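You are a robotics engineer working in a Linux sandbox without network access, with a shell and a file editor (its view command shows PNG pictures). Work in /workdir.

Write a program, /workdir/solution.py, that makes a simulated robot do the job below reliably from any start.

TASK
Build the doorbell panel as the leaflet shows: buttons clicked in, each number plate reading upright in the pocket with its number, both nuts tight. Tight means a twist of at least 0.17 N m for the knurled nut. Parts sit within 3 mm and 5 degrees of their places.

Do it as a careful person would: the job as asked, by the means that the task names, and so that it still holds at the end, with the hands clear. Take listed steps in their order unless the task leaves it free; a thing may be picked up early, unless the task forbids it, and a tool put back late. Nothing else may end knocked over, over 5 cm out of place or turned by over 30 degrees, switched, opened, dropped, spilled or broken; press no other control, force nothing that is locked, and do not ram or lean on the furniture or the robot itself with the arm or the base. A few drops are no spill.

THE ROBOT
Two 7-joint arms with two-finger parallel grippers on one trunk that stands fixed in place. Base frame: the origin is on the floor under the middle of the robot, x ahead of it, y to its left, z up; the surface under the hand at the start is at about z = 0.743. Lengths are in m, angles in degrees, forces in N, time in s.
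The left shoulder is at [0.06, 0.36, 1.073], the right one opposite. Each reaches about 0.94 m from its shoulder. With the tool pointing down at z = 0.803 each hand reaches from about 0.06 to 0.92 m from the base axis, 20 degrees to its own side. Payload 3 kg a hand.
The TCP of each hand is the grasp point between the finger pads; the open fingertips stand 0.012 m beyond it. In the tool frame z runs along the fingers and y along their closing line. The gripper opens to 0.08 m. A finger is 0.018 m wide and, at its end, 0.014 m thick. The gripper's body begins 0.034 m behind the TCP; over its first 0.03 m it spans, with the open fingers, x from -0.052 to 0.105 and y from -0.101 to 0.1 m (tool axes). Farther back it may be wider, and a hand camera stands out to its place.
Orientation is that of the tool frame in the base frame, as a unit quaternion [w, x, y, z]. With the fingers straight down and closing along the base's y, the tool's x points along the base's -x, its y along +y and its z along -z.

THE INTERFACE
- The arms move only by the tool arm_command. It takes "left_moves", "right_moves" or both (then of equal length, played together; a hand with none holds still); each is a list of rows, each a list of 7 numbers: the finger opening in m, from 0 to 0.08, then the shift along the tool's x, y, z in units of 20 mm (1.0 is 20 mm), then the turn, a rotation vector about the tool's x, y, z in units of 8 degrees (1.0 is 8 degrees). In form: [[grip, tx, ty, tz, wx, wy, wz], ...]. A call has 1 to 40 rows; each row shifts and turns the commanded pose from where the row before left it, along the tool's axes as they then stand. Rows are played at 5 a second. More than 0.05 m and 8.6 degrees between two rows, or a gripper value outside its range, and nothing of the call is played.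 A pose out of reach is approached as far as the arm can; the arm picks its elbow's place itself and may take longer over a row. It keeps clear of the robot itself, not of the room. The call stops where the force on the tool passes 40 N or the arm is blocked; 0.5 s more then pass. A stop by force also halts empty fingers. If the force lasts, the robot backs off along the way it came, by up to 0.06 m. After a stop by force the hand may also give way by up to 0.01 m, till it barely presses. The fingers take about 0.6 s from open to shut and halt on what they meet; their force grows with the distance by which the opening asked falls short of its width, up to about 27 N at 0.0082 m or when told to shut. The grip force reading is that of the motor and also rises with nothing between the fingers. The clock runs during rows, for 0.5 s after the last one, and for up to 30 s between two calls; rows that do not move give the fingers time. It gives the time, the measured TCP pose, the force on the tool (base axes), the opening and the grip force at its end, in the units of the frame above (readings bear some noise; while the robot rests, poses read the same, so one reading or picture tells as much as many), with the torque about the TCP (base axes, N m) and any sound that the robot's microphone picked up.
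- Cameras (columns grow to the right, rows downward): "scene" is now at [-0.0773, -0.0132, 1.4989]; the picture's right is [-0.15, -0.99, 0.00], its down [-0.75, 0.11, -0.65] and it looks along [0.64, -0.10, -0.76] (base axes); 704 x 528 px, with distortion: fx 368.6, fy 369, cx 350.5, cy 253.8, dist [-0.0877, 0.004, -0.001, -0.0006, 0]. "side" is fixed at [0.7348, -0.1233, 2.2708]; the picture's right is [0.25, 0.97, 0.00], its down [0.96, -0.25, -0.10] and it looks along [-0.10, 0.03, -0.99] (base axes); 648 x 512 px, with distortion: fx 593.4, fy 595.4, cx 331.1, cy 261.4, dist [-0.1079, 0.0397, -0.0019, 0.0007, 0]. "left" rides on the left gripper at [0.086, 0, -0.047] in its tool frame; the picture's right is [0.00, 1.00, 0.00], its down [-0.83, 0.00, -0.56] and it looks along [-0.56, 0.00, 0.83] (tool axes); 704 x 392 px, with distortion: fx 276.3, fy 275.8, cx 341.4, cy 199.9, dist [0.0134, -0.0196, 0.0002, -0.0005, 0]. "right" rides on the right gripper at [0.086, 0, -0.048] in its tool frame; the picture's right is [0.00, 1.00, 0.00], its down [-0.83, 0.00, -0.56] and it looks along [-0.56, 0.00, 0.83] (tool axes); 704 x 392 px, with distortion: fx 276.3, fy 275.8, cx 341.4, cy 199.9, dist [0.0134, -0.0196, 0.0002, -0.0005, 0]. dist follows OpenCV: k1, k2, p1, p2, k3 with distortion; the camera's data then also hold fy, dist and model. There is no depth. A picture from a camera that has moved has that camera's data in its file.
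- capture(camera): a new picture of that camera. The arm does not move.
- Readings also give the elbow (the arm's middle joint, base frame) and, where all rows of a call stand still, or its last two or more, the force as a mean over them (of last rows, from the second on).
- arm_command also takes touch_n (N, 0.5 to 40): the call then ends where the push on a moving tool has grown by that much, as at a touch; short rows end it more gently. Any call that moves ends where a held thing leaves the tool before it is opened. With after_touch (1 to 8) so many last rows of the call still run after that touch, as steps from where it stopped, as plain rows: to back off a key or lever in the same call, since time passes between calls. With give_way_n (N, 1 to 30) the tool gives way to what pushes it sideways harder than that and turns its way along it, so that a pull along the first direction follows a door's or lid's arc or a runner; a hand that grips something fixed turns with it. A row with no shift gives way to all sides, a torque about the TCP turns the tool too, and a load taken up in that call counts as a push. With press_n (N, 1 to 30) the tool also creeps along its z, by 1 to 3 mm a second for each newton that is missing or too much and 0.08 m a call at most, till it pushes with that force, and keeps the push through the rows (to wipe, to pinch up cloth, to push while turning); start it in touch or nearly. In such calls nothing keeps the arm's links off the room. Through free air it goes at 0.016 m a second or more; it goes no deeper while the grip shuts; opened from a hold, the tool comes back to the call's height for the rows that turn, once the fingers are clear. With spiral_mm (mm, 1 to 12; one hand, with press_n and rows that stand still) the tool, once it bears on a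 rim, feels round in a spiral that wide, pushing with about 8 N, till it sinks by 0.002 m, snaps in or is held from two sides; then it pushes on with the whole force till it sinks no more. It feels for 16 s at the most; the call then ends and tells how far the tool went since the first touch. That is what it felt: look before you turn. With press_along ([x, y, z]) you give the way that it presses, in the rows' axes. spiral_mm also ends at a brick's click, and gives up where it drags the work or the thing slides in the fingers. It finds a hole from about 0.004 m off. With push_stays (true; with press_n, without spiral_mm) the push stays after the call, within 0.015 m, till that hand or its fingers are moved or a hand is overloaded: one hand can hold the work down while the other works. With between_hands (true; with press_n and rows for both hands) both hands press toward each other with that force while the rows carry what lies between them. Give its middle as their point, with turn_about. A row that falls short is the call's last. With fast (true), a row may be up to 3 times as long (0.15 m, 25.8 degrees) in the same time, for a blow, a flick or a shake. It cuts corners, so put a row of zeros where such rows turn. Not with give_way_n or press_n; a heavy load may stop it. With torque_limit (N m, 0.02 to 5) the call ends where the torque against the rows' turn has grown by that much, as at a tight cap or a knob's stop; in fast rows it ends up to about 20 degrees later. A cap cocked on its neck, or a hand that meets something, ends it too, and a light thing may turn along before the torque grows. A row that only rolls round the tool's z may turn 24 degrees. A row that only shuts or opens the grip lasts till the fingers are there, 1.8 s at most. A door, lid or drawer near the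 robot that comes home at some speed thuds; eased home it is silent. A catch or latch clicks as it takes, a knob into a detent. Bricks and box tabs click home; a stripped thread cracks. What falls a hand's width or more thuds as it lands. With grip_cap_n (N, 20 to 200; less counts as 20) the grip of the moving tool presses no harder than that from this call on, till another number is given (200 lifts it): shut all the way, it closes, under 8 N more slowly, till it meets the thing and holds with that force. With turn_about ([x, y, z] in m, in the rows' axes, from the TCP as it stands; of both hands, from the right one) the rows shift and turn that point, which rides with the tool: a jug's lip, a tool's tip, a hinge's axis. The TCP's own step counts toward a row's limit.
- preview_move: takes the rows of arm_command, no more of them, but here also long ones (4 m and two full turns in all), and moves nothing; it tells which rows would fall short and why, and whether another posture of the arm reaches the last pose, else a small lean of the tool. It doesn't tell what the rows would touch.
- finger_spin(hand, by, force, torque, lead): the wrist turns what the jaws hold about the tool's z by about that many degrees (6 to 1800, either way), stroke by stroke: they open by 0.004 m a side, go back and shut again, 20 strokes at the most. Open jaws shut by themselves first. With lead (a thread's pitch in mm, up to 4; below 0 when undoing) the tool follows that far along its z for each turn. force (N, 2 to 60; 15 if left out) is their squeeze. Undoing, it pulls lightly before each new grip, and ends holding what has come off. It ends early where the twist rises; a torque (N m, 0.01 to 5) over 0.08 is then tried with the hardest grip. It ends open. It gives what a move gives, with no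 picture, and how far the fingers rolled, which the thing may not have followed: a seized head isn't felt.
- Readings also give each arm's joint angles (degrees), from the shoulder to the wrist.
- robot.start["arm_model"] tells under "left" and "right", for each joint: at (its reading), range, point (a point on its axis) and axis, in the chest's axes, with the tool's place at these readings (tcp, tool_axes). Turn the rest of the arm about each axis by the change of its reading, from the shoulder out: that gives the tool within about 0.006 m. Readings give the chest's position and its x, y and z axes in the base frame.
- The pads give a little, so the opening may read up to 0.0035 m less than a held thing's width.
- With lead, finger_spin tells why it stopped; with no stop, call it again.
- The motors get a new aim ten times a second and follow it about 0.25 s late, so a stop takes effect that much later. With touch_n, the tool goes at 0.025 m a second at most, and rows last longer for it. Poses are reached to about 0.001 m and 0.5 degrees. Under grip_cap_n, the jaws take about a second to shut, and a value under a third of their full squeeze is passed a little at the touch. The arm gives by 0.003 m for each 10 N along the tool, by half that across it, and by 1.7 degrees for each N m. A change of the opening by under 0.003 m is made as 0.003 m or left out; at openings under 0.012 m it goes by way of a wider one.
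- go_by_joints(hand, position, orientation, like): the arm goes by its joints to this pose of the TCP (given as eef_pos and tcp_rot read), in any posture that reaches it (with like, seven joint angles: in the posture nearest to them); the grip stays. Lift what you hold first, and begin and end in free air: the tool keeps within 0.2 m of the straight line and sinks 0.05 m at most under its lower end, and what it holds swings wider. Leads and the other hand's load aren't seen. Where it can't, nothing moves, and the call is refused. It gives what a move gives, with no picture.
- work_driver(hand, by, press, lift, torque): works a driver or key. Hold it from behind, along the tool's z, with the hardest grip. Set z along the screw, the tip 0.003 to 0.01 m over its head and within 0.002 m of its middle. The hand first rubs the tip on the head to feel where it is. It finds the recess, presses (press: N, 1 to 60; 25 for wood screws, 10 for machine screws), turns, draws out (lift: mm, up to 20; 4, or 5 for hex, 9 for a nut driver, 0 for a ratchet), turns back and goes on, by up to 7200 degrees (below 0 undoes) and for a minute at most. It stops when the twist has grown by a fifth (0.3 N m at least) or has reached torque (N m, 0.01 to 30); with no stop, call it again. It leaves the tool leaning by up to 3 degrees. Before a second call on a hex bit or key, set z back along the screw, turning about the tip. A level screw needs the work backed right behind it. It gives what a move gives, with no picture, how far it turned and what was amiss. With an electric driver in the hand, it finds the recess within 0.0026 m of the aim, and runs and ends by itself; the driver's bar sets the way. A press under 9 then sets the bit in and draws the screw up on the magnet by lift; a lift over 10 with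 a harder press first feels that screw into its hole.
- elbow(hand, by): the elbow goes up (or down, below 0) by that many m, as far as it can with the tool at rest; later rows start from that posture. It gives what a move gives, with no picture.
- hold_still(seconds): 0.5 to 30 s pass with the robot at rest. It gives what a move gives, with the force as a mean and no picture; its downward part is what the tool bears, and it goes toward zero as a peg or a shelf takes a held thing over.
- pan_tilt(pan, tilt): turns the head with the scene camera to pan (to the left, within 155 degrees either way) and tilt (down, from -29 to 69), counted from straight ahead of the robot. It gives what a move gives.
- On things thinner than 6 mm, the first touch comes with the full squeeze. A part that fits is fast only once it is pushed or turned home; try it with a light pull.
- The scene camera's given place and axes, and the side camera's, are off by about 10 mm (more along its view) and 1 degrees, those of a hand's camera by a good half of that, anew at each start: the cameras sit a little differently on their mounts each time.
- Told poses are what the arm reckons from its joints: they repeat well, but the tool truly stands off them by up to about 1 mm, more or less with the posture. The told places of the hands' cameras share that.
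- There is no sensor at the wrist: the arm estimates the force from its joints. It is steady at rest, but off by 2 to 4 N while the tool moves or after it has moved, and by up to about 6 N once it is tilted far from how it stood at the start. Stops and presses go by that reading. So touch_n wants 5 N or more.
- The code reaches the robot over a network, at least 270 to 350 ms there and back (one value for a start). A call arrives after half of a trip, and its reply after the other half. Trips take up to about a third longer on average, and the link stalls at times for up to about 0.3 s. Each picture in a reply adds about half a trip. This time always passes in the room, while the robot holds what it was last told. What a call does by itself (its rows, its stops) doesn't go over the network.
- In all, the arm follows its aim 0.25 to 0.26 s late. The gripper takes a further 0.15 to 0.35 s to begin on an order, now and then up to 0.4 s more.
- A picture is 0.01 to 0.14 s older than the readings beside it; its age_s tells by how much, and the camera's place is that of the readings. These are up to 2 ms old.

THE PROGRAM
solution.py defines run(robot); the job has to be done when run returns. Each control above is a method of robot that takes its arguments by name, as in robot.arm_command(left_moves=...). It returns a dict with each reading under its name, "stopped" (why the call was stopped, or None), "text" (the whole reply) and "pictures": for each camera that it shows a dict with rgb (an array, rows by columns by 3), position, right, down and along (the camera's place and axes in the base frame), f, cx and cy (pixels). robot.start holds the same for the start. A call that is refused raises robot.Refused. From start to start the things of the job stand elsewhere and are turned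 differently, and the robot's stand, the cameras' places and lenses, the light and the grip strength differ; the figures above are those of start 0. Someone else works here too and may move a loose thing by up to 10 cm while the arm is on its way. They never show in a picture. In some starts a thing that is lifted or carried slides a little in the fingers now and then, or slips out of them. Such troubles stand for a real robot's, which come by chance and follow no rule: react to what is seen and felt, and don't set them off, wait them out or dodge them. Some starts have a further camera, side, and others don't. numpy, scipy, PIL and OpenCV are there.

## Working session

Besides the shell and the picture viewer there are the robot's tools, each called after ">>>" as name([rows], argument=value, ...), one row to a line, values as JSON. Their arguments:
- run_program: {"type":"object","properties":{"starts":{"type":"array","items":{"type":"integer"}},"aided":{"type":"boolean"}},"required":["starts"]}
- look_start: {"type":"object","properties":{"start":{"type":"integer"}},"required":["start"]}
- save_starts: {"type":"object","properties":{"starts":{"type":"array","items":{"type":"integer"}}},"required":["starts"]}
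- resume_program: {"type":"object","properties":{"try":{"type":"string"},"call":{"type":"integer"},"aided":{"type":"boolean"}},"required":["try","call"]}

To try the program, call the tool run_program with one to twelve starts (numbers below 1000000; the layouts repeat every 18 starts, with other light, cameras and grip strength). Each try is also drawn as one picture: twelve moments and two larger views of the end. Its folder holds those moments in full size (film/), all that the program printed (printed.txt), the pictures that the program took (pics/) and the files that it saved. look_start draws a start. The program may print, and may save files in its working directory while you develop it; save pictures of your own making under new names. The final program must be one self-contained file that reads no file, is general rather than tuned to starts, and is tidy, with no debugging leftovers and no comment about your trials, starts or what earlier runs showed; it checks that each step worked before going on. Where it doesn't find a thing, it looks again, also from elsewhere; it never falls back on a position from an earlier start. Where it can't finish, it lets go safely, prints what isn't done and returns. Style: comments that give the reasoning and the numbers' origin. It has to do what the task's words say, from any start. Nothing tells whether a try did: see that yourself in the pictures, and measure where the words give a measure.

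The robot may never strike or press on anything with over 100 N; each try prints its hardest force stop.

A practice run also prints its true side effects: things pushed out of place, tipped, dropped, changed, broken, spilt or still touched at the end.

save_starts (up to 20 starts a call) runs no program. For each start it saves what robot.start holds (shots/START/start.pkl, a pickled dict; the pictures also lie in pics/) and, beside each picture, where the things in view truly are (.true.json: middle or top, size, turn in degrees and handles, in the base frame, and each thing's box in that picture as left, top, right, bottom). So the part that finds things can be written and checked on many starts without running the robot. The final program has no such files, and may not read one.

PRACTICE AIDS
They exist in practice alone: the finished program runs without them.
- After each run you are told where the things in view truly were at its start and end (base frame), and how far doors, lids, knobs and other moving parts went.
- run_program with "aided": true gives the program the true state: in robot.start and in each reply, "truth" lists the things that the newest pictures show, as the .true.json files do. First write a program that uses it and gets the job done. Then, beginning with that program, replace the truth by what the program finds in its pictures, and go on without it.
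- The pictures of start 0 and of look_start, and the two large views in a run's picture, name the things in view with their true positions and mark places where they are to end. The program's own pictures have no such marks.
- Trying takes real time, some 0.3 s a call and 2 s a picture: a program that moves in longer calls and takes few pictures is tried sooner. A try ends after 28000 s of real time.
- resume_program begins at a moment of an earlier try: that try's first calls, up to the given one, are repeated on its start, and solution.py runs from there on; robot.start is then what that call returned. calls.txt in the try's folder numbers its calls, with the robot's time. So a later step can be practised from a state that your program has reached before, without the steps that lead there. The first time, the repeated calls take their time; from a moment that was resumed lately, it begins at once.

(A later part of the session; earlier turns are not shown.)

```bash
cd /workdir && cat src/10_geometry.py src/50_plan.py src/32_fit.py
```

```text
"""Builds the doorbell panel in the leaflet's order: speaker, eight buttons, number
plates 1-4 and 5-8, face plate, two knurled nuts.

Everything is planned in the frame of the back panel as it lies at first: the origin
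is the middle of its top, x runs to the right as its digits read, y away from the
reader, z up. The panel also serves as the target on which each hand camera is
calibrated. Parts are found by fitting their edges to the hand cameras' pictures. A part
that can't go straight to its place (tipped over, or out of the placing arm's reach) is
first set down on the mat, as often as it takes to right it.

Lengths are in m, angles in degrees, forces in N, unless a name or comment says otherwise.
"""
import functools
import itertools
import re

import cv2
import numpy as np
from scipy.optimize import least_squares
from scipy.spatial.transform import Rotation

MM = 0.001
X, Y, Z = np.eye(3)

# ---- The kit and the bench, measured by triangulation in calibrated hand pictures. ----
PANEL_HALF = np.array([140, 80]) * MM
ROWS = np.array([54, 18, -18, -54]) * MM
SOCKETS = np.array([[x * MM, y] for x in (-46, 47) for y in ROWS])
POCKETS = np.array([[x * MM, y] for x in (-8, 85) for y in ROWS])  # numbered 1 to 8
SPEAKER_WELL = np.array([-88, 36]) * MM
POCKET_HALF, SOCKET_RADIUS, WELL_RADIUS = np.array([25, 12]) * MM, 9 * MM, 24 * MM
STUDS = np.array([[-118, -40], [126, 0]]) * MM
STUD_TOP = 20 * MM
FLOOR = -6 * MM  # of sockets, pockets and the well
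MAT_Z, BENCH_Z = -30 * MM, -39 * MM
MAT = np.array([[-0.450, -0.215], [0.410, 0.125]])  # lower and upper corner
TAPE = np.array([[-0.320, 0.125], [0.180, 0.165]])
BENCH = np.array([[-0.610, -0.245], [0.770, 0.515]])
# Centroid of each printed digit from the middle of its pocket.
DIGIT_OFFSETS = np.array([[-0.27, -0.62], [-0.04, -0.20], [0.38, -0.06], [0.33, -0.21],
                          [-0.18, 0.18], [-0.45, -0.13], [-0.11, 1.62], [-0.22, 0.04]]) * MM
DIGITS = np.c_[POCKETS + DIGIT_OFFSETS, np.full(8, -5.5 * MM)]
# The bench's height is told as about 0.743 m; this only seeds the search for the panel.
PANEL_HEIGHT_GUESS = 0.743 - BENCH_Z

# ---- The gripper, from the robot's description. ----
TIP = 12 * MM  # fingertips beyond the TCP
FINGER_HALF_WIDTH, FINGER_THICKNESS = 9 * MM, 14 * MM
OPEN = 80 * MM


class Trouble(Exception):
    """A step didn't work out; the caller looks again and retries."""


# ======================================================================================
# Poses: 4 x 4 matrices, singly or stacked
# ======================================================================================

def pose(place=(0, 0, 0), axes=np.eye(3)):
    place, axes = np.asarray(place, float), np.asarray(axes, float)
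    result = np.zeros(np.broadcast_shapes(place.shape[:-1], axes.shape[:-2]) + (4, 4))
    result[..., :3, :3], result[..., :3, 3], result[..., 3, 3] = axes, place, 1
    return result


def shift(x=0.0, y=0.0, z=0.0):
    return pose(np.stack(np.broadcast_arrays(x, y, z), -1))


def turn(axis, degrees):
    vector = np.radians(degrees)[..., None] * np.asarray(axis, float)
    matrix = Rotation.from_rotvec(vector.reshape(-1, 3)).as_matrix()
    return pose(axes=matrix.reshape(vector.shape + (3,)))


def inverse(frame):
    axes = np.swapaxes(frame[..., :3, :3], -1, -2)
    return pose(-(axes @ frame[..., :3, 3:])[..., 0], axes)


def rotated(frame, vectors):
    return np.asarray(vectors) @ np.swapaxes(frame[..., :3, :3], -1, -2)


def placed(frame, points):
    """Points (n x 3) given in the frame, in the frame's parent."""
    return rotated(frame, points) + frame[..., None, :3, 3]


def rotation_vector(frame):
    """In radians."""
    matrix = frame[..., :3, :3]
    return Rotation.from_matrix(matrix.reshape(-1, 3, 3)).as_rotvec().reshape(matrix.shape[:-1])


def difference(start, end):
    """Shift and rotation vector (radians), both in the parent's axes, from start to end."""
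    return np.concatenate([end[..., :3, 3] - start[..., :3, 3],
                           rotation_vector(end @ inverse(start))], -1)


def nudged(frame, step):
    """The frame shifted and turned about its own origin: the reverse of difference()."""
    spin = turn(step[..., 3:], np.degrees(1.0))
    return pose(frame[..., :3, 3] + step[..., :3], (spin @ frame)[..., :3, :3])


def length(vectors):
    return np.sqrt(np.einsum("...i,...i", vectors, vectors))


def unit(vectors):
    return vectors / (length(vectors)[..., None] + 1e-12)


def apart(a, b):
    """Distance and angle between two poses."""
    step = difference(a, b)
    return length(step[..., :3]), np.degrees(length(step[..., 3:]))


def angle_between(a, b):
    return np.degrees(np.arccos(np.clip(np.sum(unit(a) * unit(b), -1), -1, 1)))


def wrapped(degrees):
    return (degrees + 180) % 360 - 180


# Fingers straight down, closing along the panel's x, the camera on the reader's side.
DOWN = pose(axes=np.array([-Y, -X, -Z]).T)


def aim(place, yaw=0.0, pitch=0.0, roll=0.0):
    """A tool pose. Pitch turns about the closing line and raises the camera."""
    return pose(place) @ turn(Z, yaw) @ DOWN @ turn(Y, pitch) @ turn(X, roll)


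def grid(*values):
    """Every combination of the values, as one flat array for each."""
    return [v.ravel() for v in np.meshgrid(*values, indexing="ij")]


def inside(points, corners, margin=0.0):
    x, y = points[..., 0], points[..., 1]
    return ((x >= corners[0][0] - margin) & (x <= corners[1][0] + margin)
            & (y >= corners[0][1] - margin) & (y <= corners[1][1] + margin))


def box_distance(points, low, high):
    """Signed distance from a box that is aligned with the axes."""
    excess = np.maximum(np.asarray(low) - points, points - np.asarray(high))
    deepest = np.maximum(np.maximum(excess[..., 0], excess[..., 1]), excess[..., 2])
    return length(np.maximum(excess, 0)) + np.minimum(deepest, 0)


def box_corners(low, high):
    return np.array(list(itertools.product(*zip(low, high))))


# ======================================================================================
# Choosing grasps, and places to set a part down
# ======================================================================================

APPROACH = 28 * MM  # a grasp begins this far back along the fingers
RELEASE = 5 * MM  # the jaws open this much between the fitted parts; 3 mm is the least that they do
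STAGE = np.array([0.03, -0.15])  # the free strip of mat before the panel, which both arms reach


class Move:
    """One carry: the arm, the tool's pose and opening for the grasp, and whether it ends in the seat."""

    def __init__(self, arm, grasp, opening, direct, cost=0.0):
        self.arm, self.grasp, self.opening, self.direct, self.cost = arm, grasp, opening, direct, cost


def squared(shape, held):
    """The part's pose in the tool frame once the pads have centred and squared it."""
    handle = held @ pose(shape.handle)
    if shape.round:
        line = unit(Y - held[1, 2] * held[:3, 2])
    else:
        axis = np.argmax(np.abs(held[1, :2]))
        line = held[:3, axis] * np.sign(held[1, axis])
    twist = unit(np.cross(line, Y)) * np.radians(angle_between(line, Y))
    return nudged(handle, np.r_[-handle[1, 3] * Y, twist]) @ pose(-shape.handle)


def hand_clearance(inventory, tools, openings, part):
    """How far the fingers keep from the ground, and the whole hand from all else but the part."""
    body = inventory.clearance(placed(tools, HAND_SPHERES[:, :3]), part) - HAND_SPHERES[:, 3]
    shut = finger_points(0.0)
    fingers = placed(tools, shut + np.sign(shut[:, 1:2]) * Y * np.reshape(openings, (-1, 1, 1)) / 2)
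    return (inventory.room.clearance(fingers).min(1),
            np.minimum(inventory.from_parts(fingers, part).min(1), body.min(1) - MM))


def grasps(inventory, part, final, leans, offset=0.0):
    """Tool poses, openings and costs of the grasps that touch nothing else.

    A final grasp is one with which the part goes into its place; the others may reach deeper.
    A lean about the closing line serves for righting a part, and lengthens the arm's reach.
    """
    shape, frame = part.shape, part.frame
    if shape.round and part.tilt > 1:  # so that its level diameter is among the choices
        level = unit(np.cross(Z, frame[:3, 2]) + 1e-9 * frame[:3, 0])
        frame = pose(part.place, np.c_[level, np.cross(frame[:3, 2], level), frame[:3, 2]])
    sides = np.array(shape.sides[:1] if final else shape.sides, float)
    side, around, lean, askew, depth, spare = grid(
        np.arange(len(sides)), np.arange(0, 360, 15 if shape.round else 180),
        leans, [0] if part.level else [0, 0.5, 1],
        shape.depth + np.array([0, -3] if final else [3, 0, -3]) * MM, np.array([14, 7]) * MM)
    closing = rotated(frame, turn(Z, sides[side, 0] + around)[:, :3, 0])
    slope = np.degrees(np.arcsin(np.clip(closing[:, 2], -1, 1)))
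    tools = (aim(placed(frame, [shape.handle])[0] + offset, np.degrees(np.arctan2(closing[:, 1], closing[:, 0])))
             @ turn(X, slope * (1 - askew)) @ turn(Y, lean)
             @ shift(np.clip(lean / 7, -4, 4) * MM, 0, depth - TIP))  # the pads' lowest corner goes under the middle
    widths = sides[side, 1] * MM
    costs = (np.abs(slope * askew) / 8 + np.abs(slope) / 30 + (depth.max() - depth) / (2.5 * MM)
             + (spare < spare.max()) * 0.6 + np.abs(lean) / 100)

    keep = np.flatnonzero((np.abs(slope) < 35) & (np.abs(slope * askew) < 20) & ((askew == 0) | (np.abs(slope) > 8)))
    tools, widths, openings, costs = tools[keep], widths[keep], (widths + spare)[keep], costs[keep]
    ground, others = np.min([hand_clearance(inventory, tools @ shift(z=-back), gaps, part) for back, gaps in
                             ((0, widths), (0, openings), (APPROACH / 2, openings))], 0)
    clear = (ground > 0.8 * MM) & (others > 1.5 * MM)
    return tools[clear], openings[clear], (costs + np.maximum(6 * MM - others, 0) / (3 * MM))[clear]


def reachable(arm, part, tools, openings, costs, extra_cost=None):
    """Yields those of the grasps that the arm can make, the best first: tool pose, opening, cost."""
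    costs = costs + RANDOM.random(len(costs)) * max(part.troubles - 1, 0)  # so as not to fail the same way again
    for failed in part.failed_grasps if len(tools) else []:
        costs[apart(failed, tools)[1] < 7] = np.inf
    costs = costs + np.abs(wrapped(heading(tools) - arm.easy_heading(part.place))) / 180
    if extra_cost and len(tools):
        costs = costs + extra_cost(tools)
    order = np.argsort(costs)[:np.isfinite(costs).sum()]
    for first in range(0, len(order), 100):
        chunk = order[first:first + 100]
        leeway = np.minimum(arm.leeway(tools[chunk]), arm.leeway(tools[chunk] @ shift(z=-APPROACH)))
        cramped = costs[chunk] + np.maximum(12 * MM - leeway, 0) / (12 * MM)
        for index in np.argsort(cramped):
            if leeway[index] > 3 * MM:
                yield tools[chunk[index]], openings[chunk[index]], cramped[index]


def seat_pose(arm, inventory, part, held, seat, shut=False):
    """The tool's pose with the part in its seat, or None. The fingers are around the part, or shut on top of it."""
    tools = seat @ turn(Z, np.arange(0, 360, 15) if part.shape.round else [0]) @ inverse(held)
    ground, others = hand_clearance(inventory, tools, 0 if shut else part.shape.sides[0][1] * MM + RELEASE - MM, part)
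    costs = np.maximum(5 * MM - others, 0) / MM + np.abs(wrapped(heading(tools) - arm.easy_heading(seat[:3, 3]))) / 90
    clear = (ground > 0.3 * MM) & (others > 0)
    return arm.first_fit(tools[clear], costs[clear], 3 * MM)


def direct_move(arm, inventory, part, seat, leans):
    """A move that takes the part straight to its seat, or None."""
    if part.tilt < 3:
        for grasp, opening, _ in itertools.islice(reachable(arm, part, *grasps(inventory, part, True, leans)), 16):
            if seat_pose(arm, inventory, part, inverse(grasp) @ part.frame, seat) is not None:
                return Move(arm, grasp, opening, True)
    return None


# The camera side of the hand clears the mat down to about -28 degrees, the other up to 43.
GRASP_LEANS = [-28, -25, -21, -15, -8, 0, 10, 20, 28, 34, 39, 43]
RELEASE_PITCHES = np.array([-27, -24, -21, -18, -12, -6, 0, 10, 20, 28, 34, 39])


def landing(shape, frames):
    """The tilt at which parts that are let go in these poses come to rest, and their fall to it."""
    falls = angle_between(rotated(frames, shape.rests[:, 2, :3]), Z)
    rest_tilts = angle_between(shape.rests[:, 2, :3], Z)
    if shape.round:
        falls = np.abs(angle_between(frames[..., :3, 2], Z)[..., None] - rest_tilts)
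    else:  # a plate lies on either of two opposite sides alike
        falls = np.minimum(falls, angle_between(rotated(frames @ turn(Z, 180), shape.rests[:, 2, :3]), Z))
    rest = np.where(falls[..., 0] < shape.self_righting, 0, np.argmin(falls + 360 * (rest_tilts < 1), -1))
    return rest_tilts[rest], np.take_along_axis(falls, rest[..., None], -1)[..., 0]


def landing_cost(shape, frames):
    tilt, fall = landing(shape, frames)
    return tilt / 12 + (fall / 16) ** 2 + 20 * (fall > 38)


def free_spots(inventory, part):
    """Places on the mat with room for the part and for the fingers around it."""
    spots = plane(MAT[0] + 0.045, MAT[1] - 0.045, 0.025, MAT_Z + 0.05).reshape(-1, 3)
    room = np.minimum(box_distance(spots, (*-PANEL_HALF, -1), (*PANEL_HALF, 1)),
                      inventory.from_parts(spots - 0.045 * Z, part, 0.2))
    needed = min(part.shape.radius + 0.035, 0.15)
    return spots[room >= min(needed, np.sort(room)[-6])]


def set_down_pose(arm, inventory, part, held):
    """The tool's pose for setting the held part on the mat, as nearly upright as may be, and its cost."""
    shape = part.shape
    outcomes = landing_cost(shape, aim((0, 0, 0), 0, RELEASE_PITCHES) @ held)
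    spots = free_spots(inventory, part)
    spot, yaw, pitch = grid(np.arange(len(spots)), np.arange(-180, 180, 20),
                            np.flatnonzero(outcomes < outcomes.min() + 9))
    tools = aim(spots[spot], yaw, RELEASE_PITCHES[pitch])
    askew = 0 if shape.round else angle_between((tools @ held)[:, :3, 0], X) / (40 if shape is FACE_PLATE else 300)
    awkward = length(spots[:, :2] - STAGE) / 0.12 + (2 * arm.strain(spots) + arm.other.strain(spots)) / 0.05
    costs = (outcomes[pitch] + awkward[spot] + askew
             + np.abs(wrapped(yaw - arm.easy_heading(spots[spot]))) / 300)
    order = np.argsort(costs)
    for first in range(0, min(len(order), 6000), 300):
        chunk = order[first:first + 300]
        frames = lowered(shape, tools[chunk] @ held)
        goals = frames @ inverse(held)
        ground, others = hand_clearance(inventory, goals, OPEN, part)
        good = (ground > 0.3 * MM) & (others > 3 * MM) & inside(placed(frames, shape.hull), MAT, 0.03).all(1)
        good &= (ground_height(placed(frames, shape.skin)) < 0).all(1)
        if good.any():
            good[good] = np.minimum(arm.leeway(goals[good]), arm.leeway(shift(z=0.05) @ goals[good]) / 4) > 3 * MM
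        # One that will still lie tipped has to point where a leaning hand can get at its top.
        tipped_over = good & (landing(shape, frames)[0] > 0)
        if tipped_over.any():
            tops = frames[tipped_over, :3, 2]
            again = aim(frames[tipped_over, :3, 3] + 12 * MM * Z, np.degrees(np.arctan2(-tops[:, 0], tops[:, 1])), 39)
            good[tipped_over] = (arm.leeway(again) > 3 * MM) & (hand_clearance(inventory, again, OPEN, part)[1] > 3 * MM)
        if good.any():
            return goals[good][0], costs[chunk][good][0]
    return None, np.inf


def staging_move(arm, inventory, part):
    """The best move that sets the part on the mat for another grasp, or None."""
    def best_landing(tools):
        frames = aim((0, 0, 0), 0, RELEASE_PITCHES[1:]) @ (inverse(tools) @ part.frame)[:, None]
        return landing_cost(part.shape, frames).min(1)

    # At the end of the arm's reach, or close to something else, it is gripped off its middle.
    ways = rotated(turn(Z, [0, 90, -90, 180]), [unit((arm.shoulder - part.place) * [1, 1, 0])])[:, 0]
    moves = []
    for offset in [0 * X, *(3.5 * MM * ways), *(7.5 * MM * ways if part.shape.radius > 20 * MM else [])]:
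        options = reachable(arm, part, *grasps(inventory, part, False, GRASP_LEANS, offset), best_landing)
        for grasp, opening, cost in itertools.islice(options, 4):
            goal, more = set_down_pose(arm, inventory, part, squared(part.shape, inverse(grasp) @ part.frame))
            if goal is not None:
                cost += more - best_landing(grasp[None])[0] + length(offset) / MM
                moves.append(Move(arm, grasp, opening, False, cost))
        if moves:
            return min(moves, key=lambda move: move.cost)
    return None
def edge_matches(shape, frame, view, reach):
    """The part's visible edge points, the pixels they snap to, their normals and weights."""
    points, tangents, trust = shape.visible_edges(placed(inverse(frame), view.eye[None])[0])
    seen = view.sees(placed(frame, points))
    pixels, normals = view.across(placed(frame, points[seen]), rotated(frame, tangents[seen]))
    pixels, contrast = view.snap(pixels, normals, reach)
    return points[seen], pixels, normals, trust[seen] * np.clip(contrast / 0.08 - 0.15, 0, 1)


def refine(shape, frame, views, spread, reaches=(4, 2.5, 1.5, 1.5)):
    """Moves the part's edges onto the pictures' edges.

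    The spread says how far it may shift (m) and turn (degrees) along each of the views' axes.
    """
    spread = np.r_[spread[:3], np.radians(spread[3:])]
    scaled = np.zeros(6)
    for reach in reaches:
        current = nudged(frame, scaled * spread)
        probes = nudged(current, 1e-5 * np.eye(6))
        misses, slopes, weights = [], [], []
        for view in views:
            points, pixels, normals, weight = edge_matches(shape, current, view, reach)
            miss = np.sum((view.project(placed(current, points)) - pixels) * normals, -1)
            probed = np.sum((view.project(placed(probes, points)) - pixels) * normals, -1)
            misses.append(miss)
            slopes.append((probed - miss).T / 1e-5 * spread)
            weights.append(weight)
        misses, slopes, weights = (np.concatenate(each) for each in (misses, slopes, weights))
        step = np.zeros(6)
        for tolerance in (reach, reach / 2, reach / 3, reach / 3):  # stray edges count ever less
            weighted = slopes.T * (weights / (1 + ((misses + slopes @ step) / tolerance) ** 2))
            step = -np.linalg.solve(weighted @ slopes + np.eye(6), weighted @ misses + scaled)
        scaled += step
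    return nudged(frame, scaled * spread)
```

```bash
cd /workdir && cat dev/lib.py dev/logger.py dev/ed.py dev/t_find.py dev/report.py; ls runs | tail -40
```

```text
"""Loads the sources for offline work."""
import glob, pickle, json, os, sys, time
for _f in sorted(glob.glob('/workdir/src/*.py')): exec(compile(open(_f).read(), _f, 'exec'))
np.set_printoptions(precision=3, suppress=True, linewidth=200)
VERBOSE = [False]
def log(*a):
    if VERBOSE[0]: print(*a)
def keep(*a): pass
def chaos(*a): pass
def read_log(run):
    f = open(f'/workdir/runs/{run}/log.pkl', 'rb'); out = []
    while True:
        try: out.append(pickle.load(f))
        except EOFError: return out
def decoded(o):
    if isinstance(o, dict) and o.get('pictures'):
        o = dict(o); o['pictures'] = {n: dict(p, rgb=cv2.imdecode(np.frombuffer(p['rgb'], np.uint8), 1)) if isinstance(p['rgb'], bytes) else p for n, p in o['pictures'].items()}
    return o
def save(n, im): cv2.imwrite(f'/workdir/tmp/{n}.png', np.clip(im, 0, 255).astype(np.uint8)[:, :, ::-1] if im.ndim == 3 else im)
def tile(ims, cols):
    h = max(i.shape[0] for i in ims); w = max(i.shape[1] for i in ims)
    ims = [cv2.copyMakeBorder(np.ascontiguousarray(i), 0, h - i.shape[0], 0, w - i.shape[1], 0) for i in ims]
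    while len(ims) % cols: ims.append(np.zeros_like(ims[0]))
    return np.vstack([np.hstack(ims[i:i + cols]) for i in range(0, len(ims), cols)])
def label(im, t, y=12):
    im = np.ascontiguousarray(im); cv2.putText(im, t, (3, y), 0, 0.42, (0, 0, 0), 3); cv2.putText(im, t, (3, y), 0, 0.42, (255, 255, 0), 1); return im
class Refused(Exception): pass
class DryRobot:
    """Follows rows exactly; for checking plans without the simulator."""
    Refused = Refused
    def __init__(s, start):
        s.start = pickle.load(open(f'/workdir/shots/{start}/start.pkl', 'rb')); s.state = {k: v for k, v in s.start.items() if k != 'pictures'}
        s.kin = {n: Kinematics(s.start, n) for n in ('left', 'right')}; s.t = 0
    def arm_command(s, **k):
        n = 'left' if 'left_moves' in k else 'right'; st = s.state = dict(s.state)
        T = pose(st[n + '_eef_pos'], Rotation.from_quat(np.roll(st[n + '_tcp_rot'], -1)).as_matrix())
        path = []
        for r in np.array(k[n + '_moves']):
            assert length(r[1:4]) <= 2.5 and length(r[4:]) * 8 <= 8.6, r
            T = T @ pose(r[1:4] * .02, Rotation.from_rotvec(np.radians(r[4:] * 8)).as_matrix()); s.t += .2; path.append(T)
        s.t += .8; s.calls = getattr(s, 'calls', 0) + 1
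        st[n + '_eef_pos'] = T[:3, 3]; st[n + '_tcp_rot'] = np.roll(Rotation.from_matrix(T[:3, :3]).as_quat(), 1); st[n + '_joint angles'] = s.kin[n].follow(np.array(st[n + '_joint angles']), np.array(path))[0][-1]
        return st
    def go_by_joints(s, hand, position, orientation, like):
        s.state = dict(s.state); s.state[hand + '_joint angles'] = np.array(like); s.t += 1.5; s.postures = getattr(s, 'postures', 0) + 1; return s.state
GATHER = ['010_start0'] + [f'011_start{s}' for s in (1, 2, 3, 4, 6, 7, 8, 9, 10, 11, 14, 16)] + ['009_start13']
def load_views(run, base=None):
    L = read_log(run); st = last = L[0][2]; views = []
    if base: st = pickle.load(open(f'/workdir/runs/{base}/log.pkl', 'rb'))[2]
    for i, (n, k, o) in enumerate(L):
        if n == 'capture' and k['camera'] in ('left', 'right'):
            s = k['camera']; v = View(decoded(o)['pictures'][s]); v.side = s; v.index = i
            v.joints = np.array(last[s + '_joint angles']); v.gap = last[s + '_finger_gap']
            t0 = pose(st[s + '_eef_pos'], Rotation.from_quat(np.roll(st[s + '_tcp_rot'], -1)).as_matrix())
            v.told_tool = v.told @ inverse(inverse(t0) @ View(st['pictures'][s]).told)
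            v.read_tool = pose(last[s + '_eef_pos'], Rotation.from_quat(np.roll(last[s + '_tcp_rot'], -1)).as_matrix())
            views.append(v)
        if isinstance(o, dict) and 'left_eef_pos' in o: last = o
    return st, views
def gathered(run):
    st, views = load_views(run); d = pickle.load(open(f'/workdir/runs/{run}/prep.pkl', 'rb'))
    for v, (c, t, k) in zip(views, d['cams']): v.camera, v.tool, v.calib = c, t, k
    for side in ('left', 'right'):
        vs = [v for v in views if v.side == side]
        if vs:
            c = colour_cast(vs[:10])
            for v in vs: v.cast = c
    return views, d['truth']
def later_views(run, base):
    st, views = load_views(run, base); d = pickle.load(open(f'/workdir/runs/{base}/prep.pkl', 'rb'))
    casts = {v.side: v.cast for v in gathered(base)[0]}
    for v in views:
        c = Calibration(d['cal'][v.side][0]); c.values = d['cal'][v.side][1]; c.apply(v); v.cast = casts[v.side]
    return views, d['truth']
def crop(v, p, half, size=300, draw=None):
    """A virtual camera turned toward p, showing +-half metres."""
    p = np.array(p, float); z = unit(p - v.eye); x = unit(np.cross(z, v.camera[:3, 1])); y = np.cross(z, x)
    g = np.linspace(-half, half, size); P = p + g[None, :, None] * x + g[:, None, None] * y
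    im = np.ascontiguousarray(sample(v.rgb, v.project(P), cv2.INTER_CUBIC))
    for pts, col in (draw or []):
        r = pts - v.eye; r = r * (length(p - v.eye) / (r @ z))[:, None]
        for a, b in zip((r @ x / half + 1) * (size - 1) / 2, (r @ y / half + 1) * (size - 1) / 2): cv2.circle(im, (int(a * 8), int(b * 8)), 5, col, -1, cv2.LINE_AA, 3)
    return im

PAL = np.array([(60,60,90),(110,120,110),(255,255,160),(255,255,255),(190,190,190),(0,0,0),(255,0,0),(255,140,0),(200,180,0),(0,200,0),(0,200,200),(0,0,255),(150,0,220),(255,130,200)], np.uint8)

def culprit(arm, joints, reached=None):
    if reached is not None and not reached.all(): return 'unreached at %d/%d %s' % (np.argmin(reached), len(reached), joints[np.argmin(reached)].round())
    c, r = arm.spheres(joints); o, sz = arm.other.spheres(arm.other.read('joint angles')); large = sz > .02
    opts = {'other': (length(c[:, :, None] - o[large]) - sz[large] - .06).min(2) - r, 'room': arm.room.clearance(c) - r + 1e-6}
    for i, (lo, hi) in enumerate(FURNITURE): opts['box%d' % i] = box_distance(c, lo, hi) - r
    k = min(opts, key=lambda k: opts[k].min()); i, j = np.unravel_index(np.argmin(opts[k]), opts[k].shape)
    return '%s %.3f row %d/%d sphere %d at %s' % (k, opts[k].min(), i, len(joints), j, c[i, j].round(2))

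def kept(run, tags=None):
    """The records of keep(), with their views rebuilt."""
    L = [e for e in read_log(run) if not isinstance(e[2], str)]; f = open(f'/workdir/runs/{run}/keep.pkl', 'rb'); out = []; SH = {s.name: s for s in KIT}
    P = {a['side']: a['panel'] for a in pickle.load(open(glob.glob(f'/workdir/runs/{run}/state_*.pkl')[0], 'rb'))['arms']}
    while True:
        try: r = pickle.load(f)
        except EOFError: return out
        if tags and r['tag'] not in tags: continue
        vs = []
        for d in r['views']:
            n, k, o = L[d['n']]; v = View(decoded(o)['pictures'][k['camera']]); v.side = k['camera']; v.truth = o.get('truth')
            v.camera, v.tool, v.gap, v.cast, v.n = d['camera'], d['tool'], d['gap'], d['cast'], d['n']; v.panel = P[v.side]; vs.append(v)
        out.append(dict(r, views=vs, shape=SH[r['name']], run=run))
def outline(shape, frame, v):
    return placed(frame, shape.visible_edges(placed(inverse(frame), v.eye[None])[0])[0])


# ---------------- development harness ----------------
import pickle as _pickle, time as _time, traceback as _tb, sys as _sys
class Logged:
    def __init__(s, robot):
        s._r = robot; s.start = robot.start; s.Refused = robot.Refused; s.n = 0; s.t = 0
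        s._f = open('log.pkl', 'wb'); _pickle.dump(('start', {}, robot.start), s._f); s._f.flush()
    def __getattr__(s, name):
        def f(**k):
            try:
                o = getattr(s._r, name)(**k)
            except s._r.Refused as e:
                _pickle.dump((name, k, 'REFUSED ' + str(e)), s._f); s._f.flush(); log('REFUSED', name, e); raise
            s.n += 1; s.t = o.get('time_s', s.t)
            c = dict(o)
            if c.get('pictures'):
                c['pictures'] = {n: dict(p, rgb=cv2.imencode('.png', np.asarray(p['rgb'], np.uint8))[1].tobytes()) for n, p in o['pictures'].items()}
            _pickle.dump((name, k, c), s._f); s._f.flush()
            if name not in ('capture', 'preview_move'):
                side = k.get('hand') or ('left' if 'left_moves' in k else 'right')
                opts = {a: (len(b) if a.endswith('moves') else b) for a, b in k.items() if a not in ('position', 'orientation', 'like')}
                if side + '_eef_pos' in o:
                    log('   ', name, opts, o[side + '_eef_pos'], 'F', o[side + '_force'], 'gap', o[side + '_finger_gap'], o[side + '_grasp_force'], 'q', np.round(o[side + '_joint angles']).astype(int).tolist(), '|', {a: str(b)[:150] for a, b in o.items() if a not in s.start and 'mean force' not in a and 'joints allow' not in a and a != 'stops so far'} or '')
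            return o
        return f
_LOG = None; _ROBOT = None
def log(*a):
    global _LOG
    if _LOG is None: _LOG = open('trace.txt', 'w')
    with np.printoptions(precision=4, suppress=True, linewidth=200):
        _LOG.write('[%d %.0fs] ' % (_ROBOT.n, _ROBOT.t) + ' '.join(map(str, a)) + '\n'); _LOG.flush()
_inner_run = run
def run(robot):
    global _ROBOT
    _ROBOT = Logged(robot); t0 = _time.time(); c0 = _time.process_time()
    try:
        _inner_run(_ROBOT)
    except Exception:
        log(_tb.format_exc()); print(_tb.format_exc()[-600:])
    print('real %.0f cpu %.0f sim %.0f calls %d' % (_time.time() - t0, _time.process_time() - c0, _ROBOT.t, _ROBOT.n))
def keep(tag, part, views, held=None):
    with open('keep.pkl', 'ab') as f:
        _pickle.dump(dict(tag=tag, n=_ROBOT.n, name=part.shape.name, frame=part.frame, held=held,
                          views=[dict(n=v.n, camera=v.camera, tool=v.tool, gap=v.gap, cast=v.cast) for v in views]), f)
_look = Arm.look
def _numbered_look(arm):
    v = _look(arm); v.n = _ROBOT.n; return v
Arm.look = _numbered_look
def checkpoint(job, done):
    parts = lambda ps: [(p.shape.name, p.frame, p.troubles) for p in ps]
    arms = [job.arms[0], job.arms[0].other]
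    state = dict(done=done, n=_ROBOT.n, loose=parts(job.inventory.loose), fitted=parts(job.inventory.fitted), leaflet=job.room.leaflet, panel=job.inventory.panel, pusher=job.pusher and job.pusher.side,
                 start=job.first_start if hasattr(job, 'first_start') else None,
                 arms=[dict(side=a.side, seed=a.calibration.seed, values=a.calibration.values, panel=a.panel, cast=a.calibration.cast, rest=a.rest, ready=a.ready, grip=a.grip, reading=a.reading, commanded=a.commanded) for a in arms])
    for a in state['arms']: a['reading'] = {k: v for k, v in a['reading'].items() if k != 'pictures'}
    _pickle.dump(state, open('state_%d.pkl' % done, 'wb')); log('=== STEP', done, STEPS[done][0].name if done < len(STEPS) else 'end')
def resume(job):
    """With /workdir/tmp/resume.txt ('run step') and a robot time above zero, restores that checkpoint."""
    if _ROBOT.start.get('time_s', 1) == 0: return None
    folder, done = open('/workdir/tmp/resume.txt').read().split()
    state = _pickle.load(open('/workdir/runs/%s/state_%s.pkl' % (folder, done), 'rb'))
    job.first_start = _ROBOT.start = state['start'] or _pickle.load(open('/workdir/runs/%s/log.pkl' % folder, 'rb'))[2]
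    shapes = {s.name: s for s in KIT}; arms = []
    for a in state['arms']:
        arm = Arm(_ROBOT, a['side'], job.room, a['seed']); c = arm.calibration; c.values, c.panel, c.cast = a['values'], a['panel'], a['cast']
        arm.rest, arm.ready, arm.grip, arm.reading, arm.commanded = a['rest'], a['ready'], a['grip'], a['reading'], a['commanded']; arms.append(arm)
    arms[0].other, arms[1].other = arms[1], arms[0]; job.arms = [a for a in arms if a.ready]
    job.room.leaflet, job.room.margin = state['leaflet'], 15 * MM
    job.inventory.loose, job.inventory.fitted = ([Part(shapes[n], f) for n, f, _ in state[k]] for k in ('loose', 'fitted'))
    job.inventory.panel = state.get('panel', np.eye(4)); job.pusher = {a.side: a for a in arms}.get(state.get('pusher', arms[0].side))
    return state['done']
def chaos(job, arm, move): pass
def final_look(job):
    if job.arms and not any(a.part for a in job.arms):
        arm = job.arms[0]; views = [job.look_at(arm, (0, 0, 0), 0.2, 0, p, r) for p, r in ((15, 0), (-15, 0))]
        keep('final', Part(FACE_PLATE, np.eye(4)), list(filter(None, views)))
def culprit(arm, joints, reached=None):
    if reached is not None and not reached.all(): return 'unreached at %d/%d %s' % (np.argmin(reached), len(reached), joints[np.argmin(reached)].round())
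    c, r = arm.spheres(joints); o, sz = arm.other.spheres(arm.other.read('joint angles')); large = sz > .02
    opts = {'other': (length(c[:, :, None] - o[large]) - sz[large] - .06).min(2) - r, 'room': arm.room.clearance(c) - r + 1e-6}
    for i, (lo, hi) in enumerate(FURNITURE): opts['box%d' % i] = box_distance(c, lo, hi) - r
    k = min(opts, key=lambda k: opts[k].min()); i, j = np.unravel_index(np.argmin(opts[k]), opts[k].shape)
    return '%s %.3f row %d/%d sphere %d at %s' % (k, opts[k].min(), i, len(joints), j, c[i, j].round(2))
"""Small editing helpers: F(path) opens, rep(a,b) replaces, cut(a,b,new) replaces from a up to b."""
import atexit
_cur=[None,None]
def _flush():
    if _cur[0]: open(_cur[0],'w').write(_cur[1])
atexit.register(_flush)
def F(p):
    import glob
    _flush(); p=(glob.glob('/workdir/src/'+p+'*') or ['/workdir/'+p])[0]; _cur[:]=[p,open(p).read()]
def rep(a,b,n=1):
    assert _cur[1].count(a)==n,(a,_cur[1].count(a)); _cur[1]=_cur[1].replace(a,b)
def cut(a,b,new):
    s=_cur[1]; i=s.index(a); j=s.index(b,i) if b else len(s); _cur[1]=s[:i]+new+s[j:]
exec(open('/workdir/dev/lib.py').read())
VERBOSE[0] = '-v' in sys.argv
runs=[r for r in GATHER if r.split('start')[1] in sys.argv] or GATHER
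ims=[]
for run in runs:
    vs,truth=gathered(run); vs=[v for v in vs if not v.calib]; t=time.time()
    room=Room(); room.leaflet=find_leaflet(vs); t1=time.time()-t; inv=Inventory(room); inv.search(vs,[BENCH[0],(.62,.35)])
    L=room.leaflet
    print(run,'t %.1f %.1f'%(t1,time.time()-t),'leaflet',None if L is None else (L[:2,3],round(np.degrees(np.arctan2(L[1,0],L[0,0])))),'missing',[(s.name,inv.missing(s)) for s in KIT if inv.missing(s)], 'worst q', sorted((round(float(p.quality),2),p.shape.name) for p in inv.loose)[:2])
    for sh,(n,p,yaw,tilt) in zip([SPEAKER]+PLATES+[FACE_PLATE]+[BUTTON]*6,truth):
        c=[q for q in inv.loose if q.shape is sh]
        if not c: continue
        q=min(c,key=lambda q:length(q.place-p)); f=q.frame; lg=0
        if sh in PLATES:
            lg=legibility(f,best_views(vs,q.place)); f=f@turn(Z,180*(lg<0))
        dy=0 if sh.round else wrapped(np.degrees(np.arctan2(f[1,0],f[0,0]))-yaw)
        if length(q.place-p)>.0025 or abs(q.tilt-tilt)>5 or abs(dy)>3 or (sh in PLATES and abs(lg)<.15): print('    ',sh.name,((q.place-p)*1000).round(1),'tilt %.0f/%.0f dyaw %.0f leg %.2f'%(q.tilt,tilt,dy,lg))
    for q in inv.loose:
        if q.tilt>3:
            for v in best_views(vs,q.place,2): ims.append(label(crop(v,q.place,q.shape.radius*1.5,150,[(placed(q.frame,q.shape.visible_edges(placed(inverse(q.frame),v.eye[None])[0])[0]),(0,255,255))]),'%s t%.0f q%.2f'%(run[9:],q.tilt,q.quality)))
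save('a',tile(ims,10))
"""One compact line of events per run."""
import sys,re,glob
for pat in sys.argv[1:]:
  for f in sorted(glob.glob(f'/workdir/runs/{pat}*/trace.txt'),key=lambda f:int(f.split('start')[1].split('/')[0])):
    out=[]; step=-1; snaps=0
    for l in open(f):
        m=re.match(r'\[(\d+) \d+s\] (.*)',l)
        if not m: continue
        n,t=m.groups(); e=None
        if t.startswith('=== STEP'): step=int(t.split()[2])
        elif t.startswith('TROUBLE'): e='!'+t[8:].replace('the ','')+'@'+n
        elif t.startswith('SLIP'): e='slip%.1f'%float(t.split()[1])
        elif t.startswith('spiral'): e='sp'+t.split()[1]+'>'+t.split()[3]
        elif t.startswith('PANEL'): v=[float(x) for x in re.findall(r'[-\d.e]+',t[6:])]; e='P(%.1f,%.1f,%.1f)'%(v[0],v[1],v[5])
        elif t.startswith('TWIST'): e='TW'+('+' if 'torque' in t else '-')+'%.0f'%((-float(t.split()[-1])+90)%360-90)
        elif 'finger_spin' in t: e='spin'+re.search(r"rolled': '(\d+)",t).group(1)
        elif t.startswith(('REFUSED','NOWAY','look_at','gone','CHAOS')): e=t[:28]+'@'+n
        if 'leant' in t: e='LEANT@'+n
        if 'passed its limit' in t: e='F40@'+n
        if 'blocked' in t: e='BLOCKED@'+n
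        if "'heard'" in t:
            h=re.search(r"'heard': '([^']*)'",t).group(1)
            if h=='snap': snaps+=1
            else: e='HEARD '+h+'@'+n
        if e: out.append((step,e))
    s=''; last=None
    for st,e in out: s+=(' |%d '%st if st!=last else ' ')+e; last=st
    print(f.split('/')[-2],'snaps',snaps,s)
012_start3
012_start6
013_start4
014_start4
015_start4
016_start4
017_start4
018_start4
019_start4
020_start1
020_start12
020_start4
020_start7
021_start12
022_start4
023_start0
023_start10
023_start13
023_start14
023_start15
023_start16
023_start17
023_start2
023_start3
023_start5
023_start6
023_start8
024_start9
025_start1
025_start11
025_start15
025_start22
025_start24
025_start25
025_start30
025_start32
025_start34
025_start40
025_start67
025_start9
```

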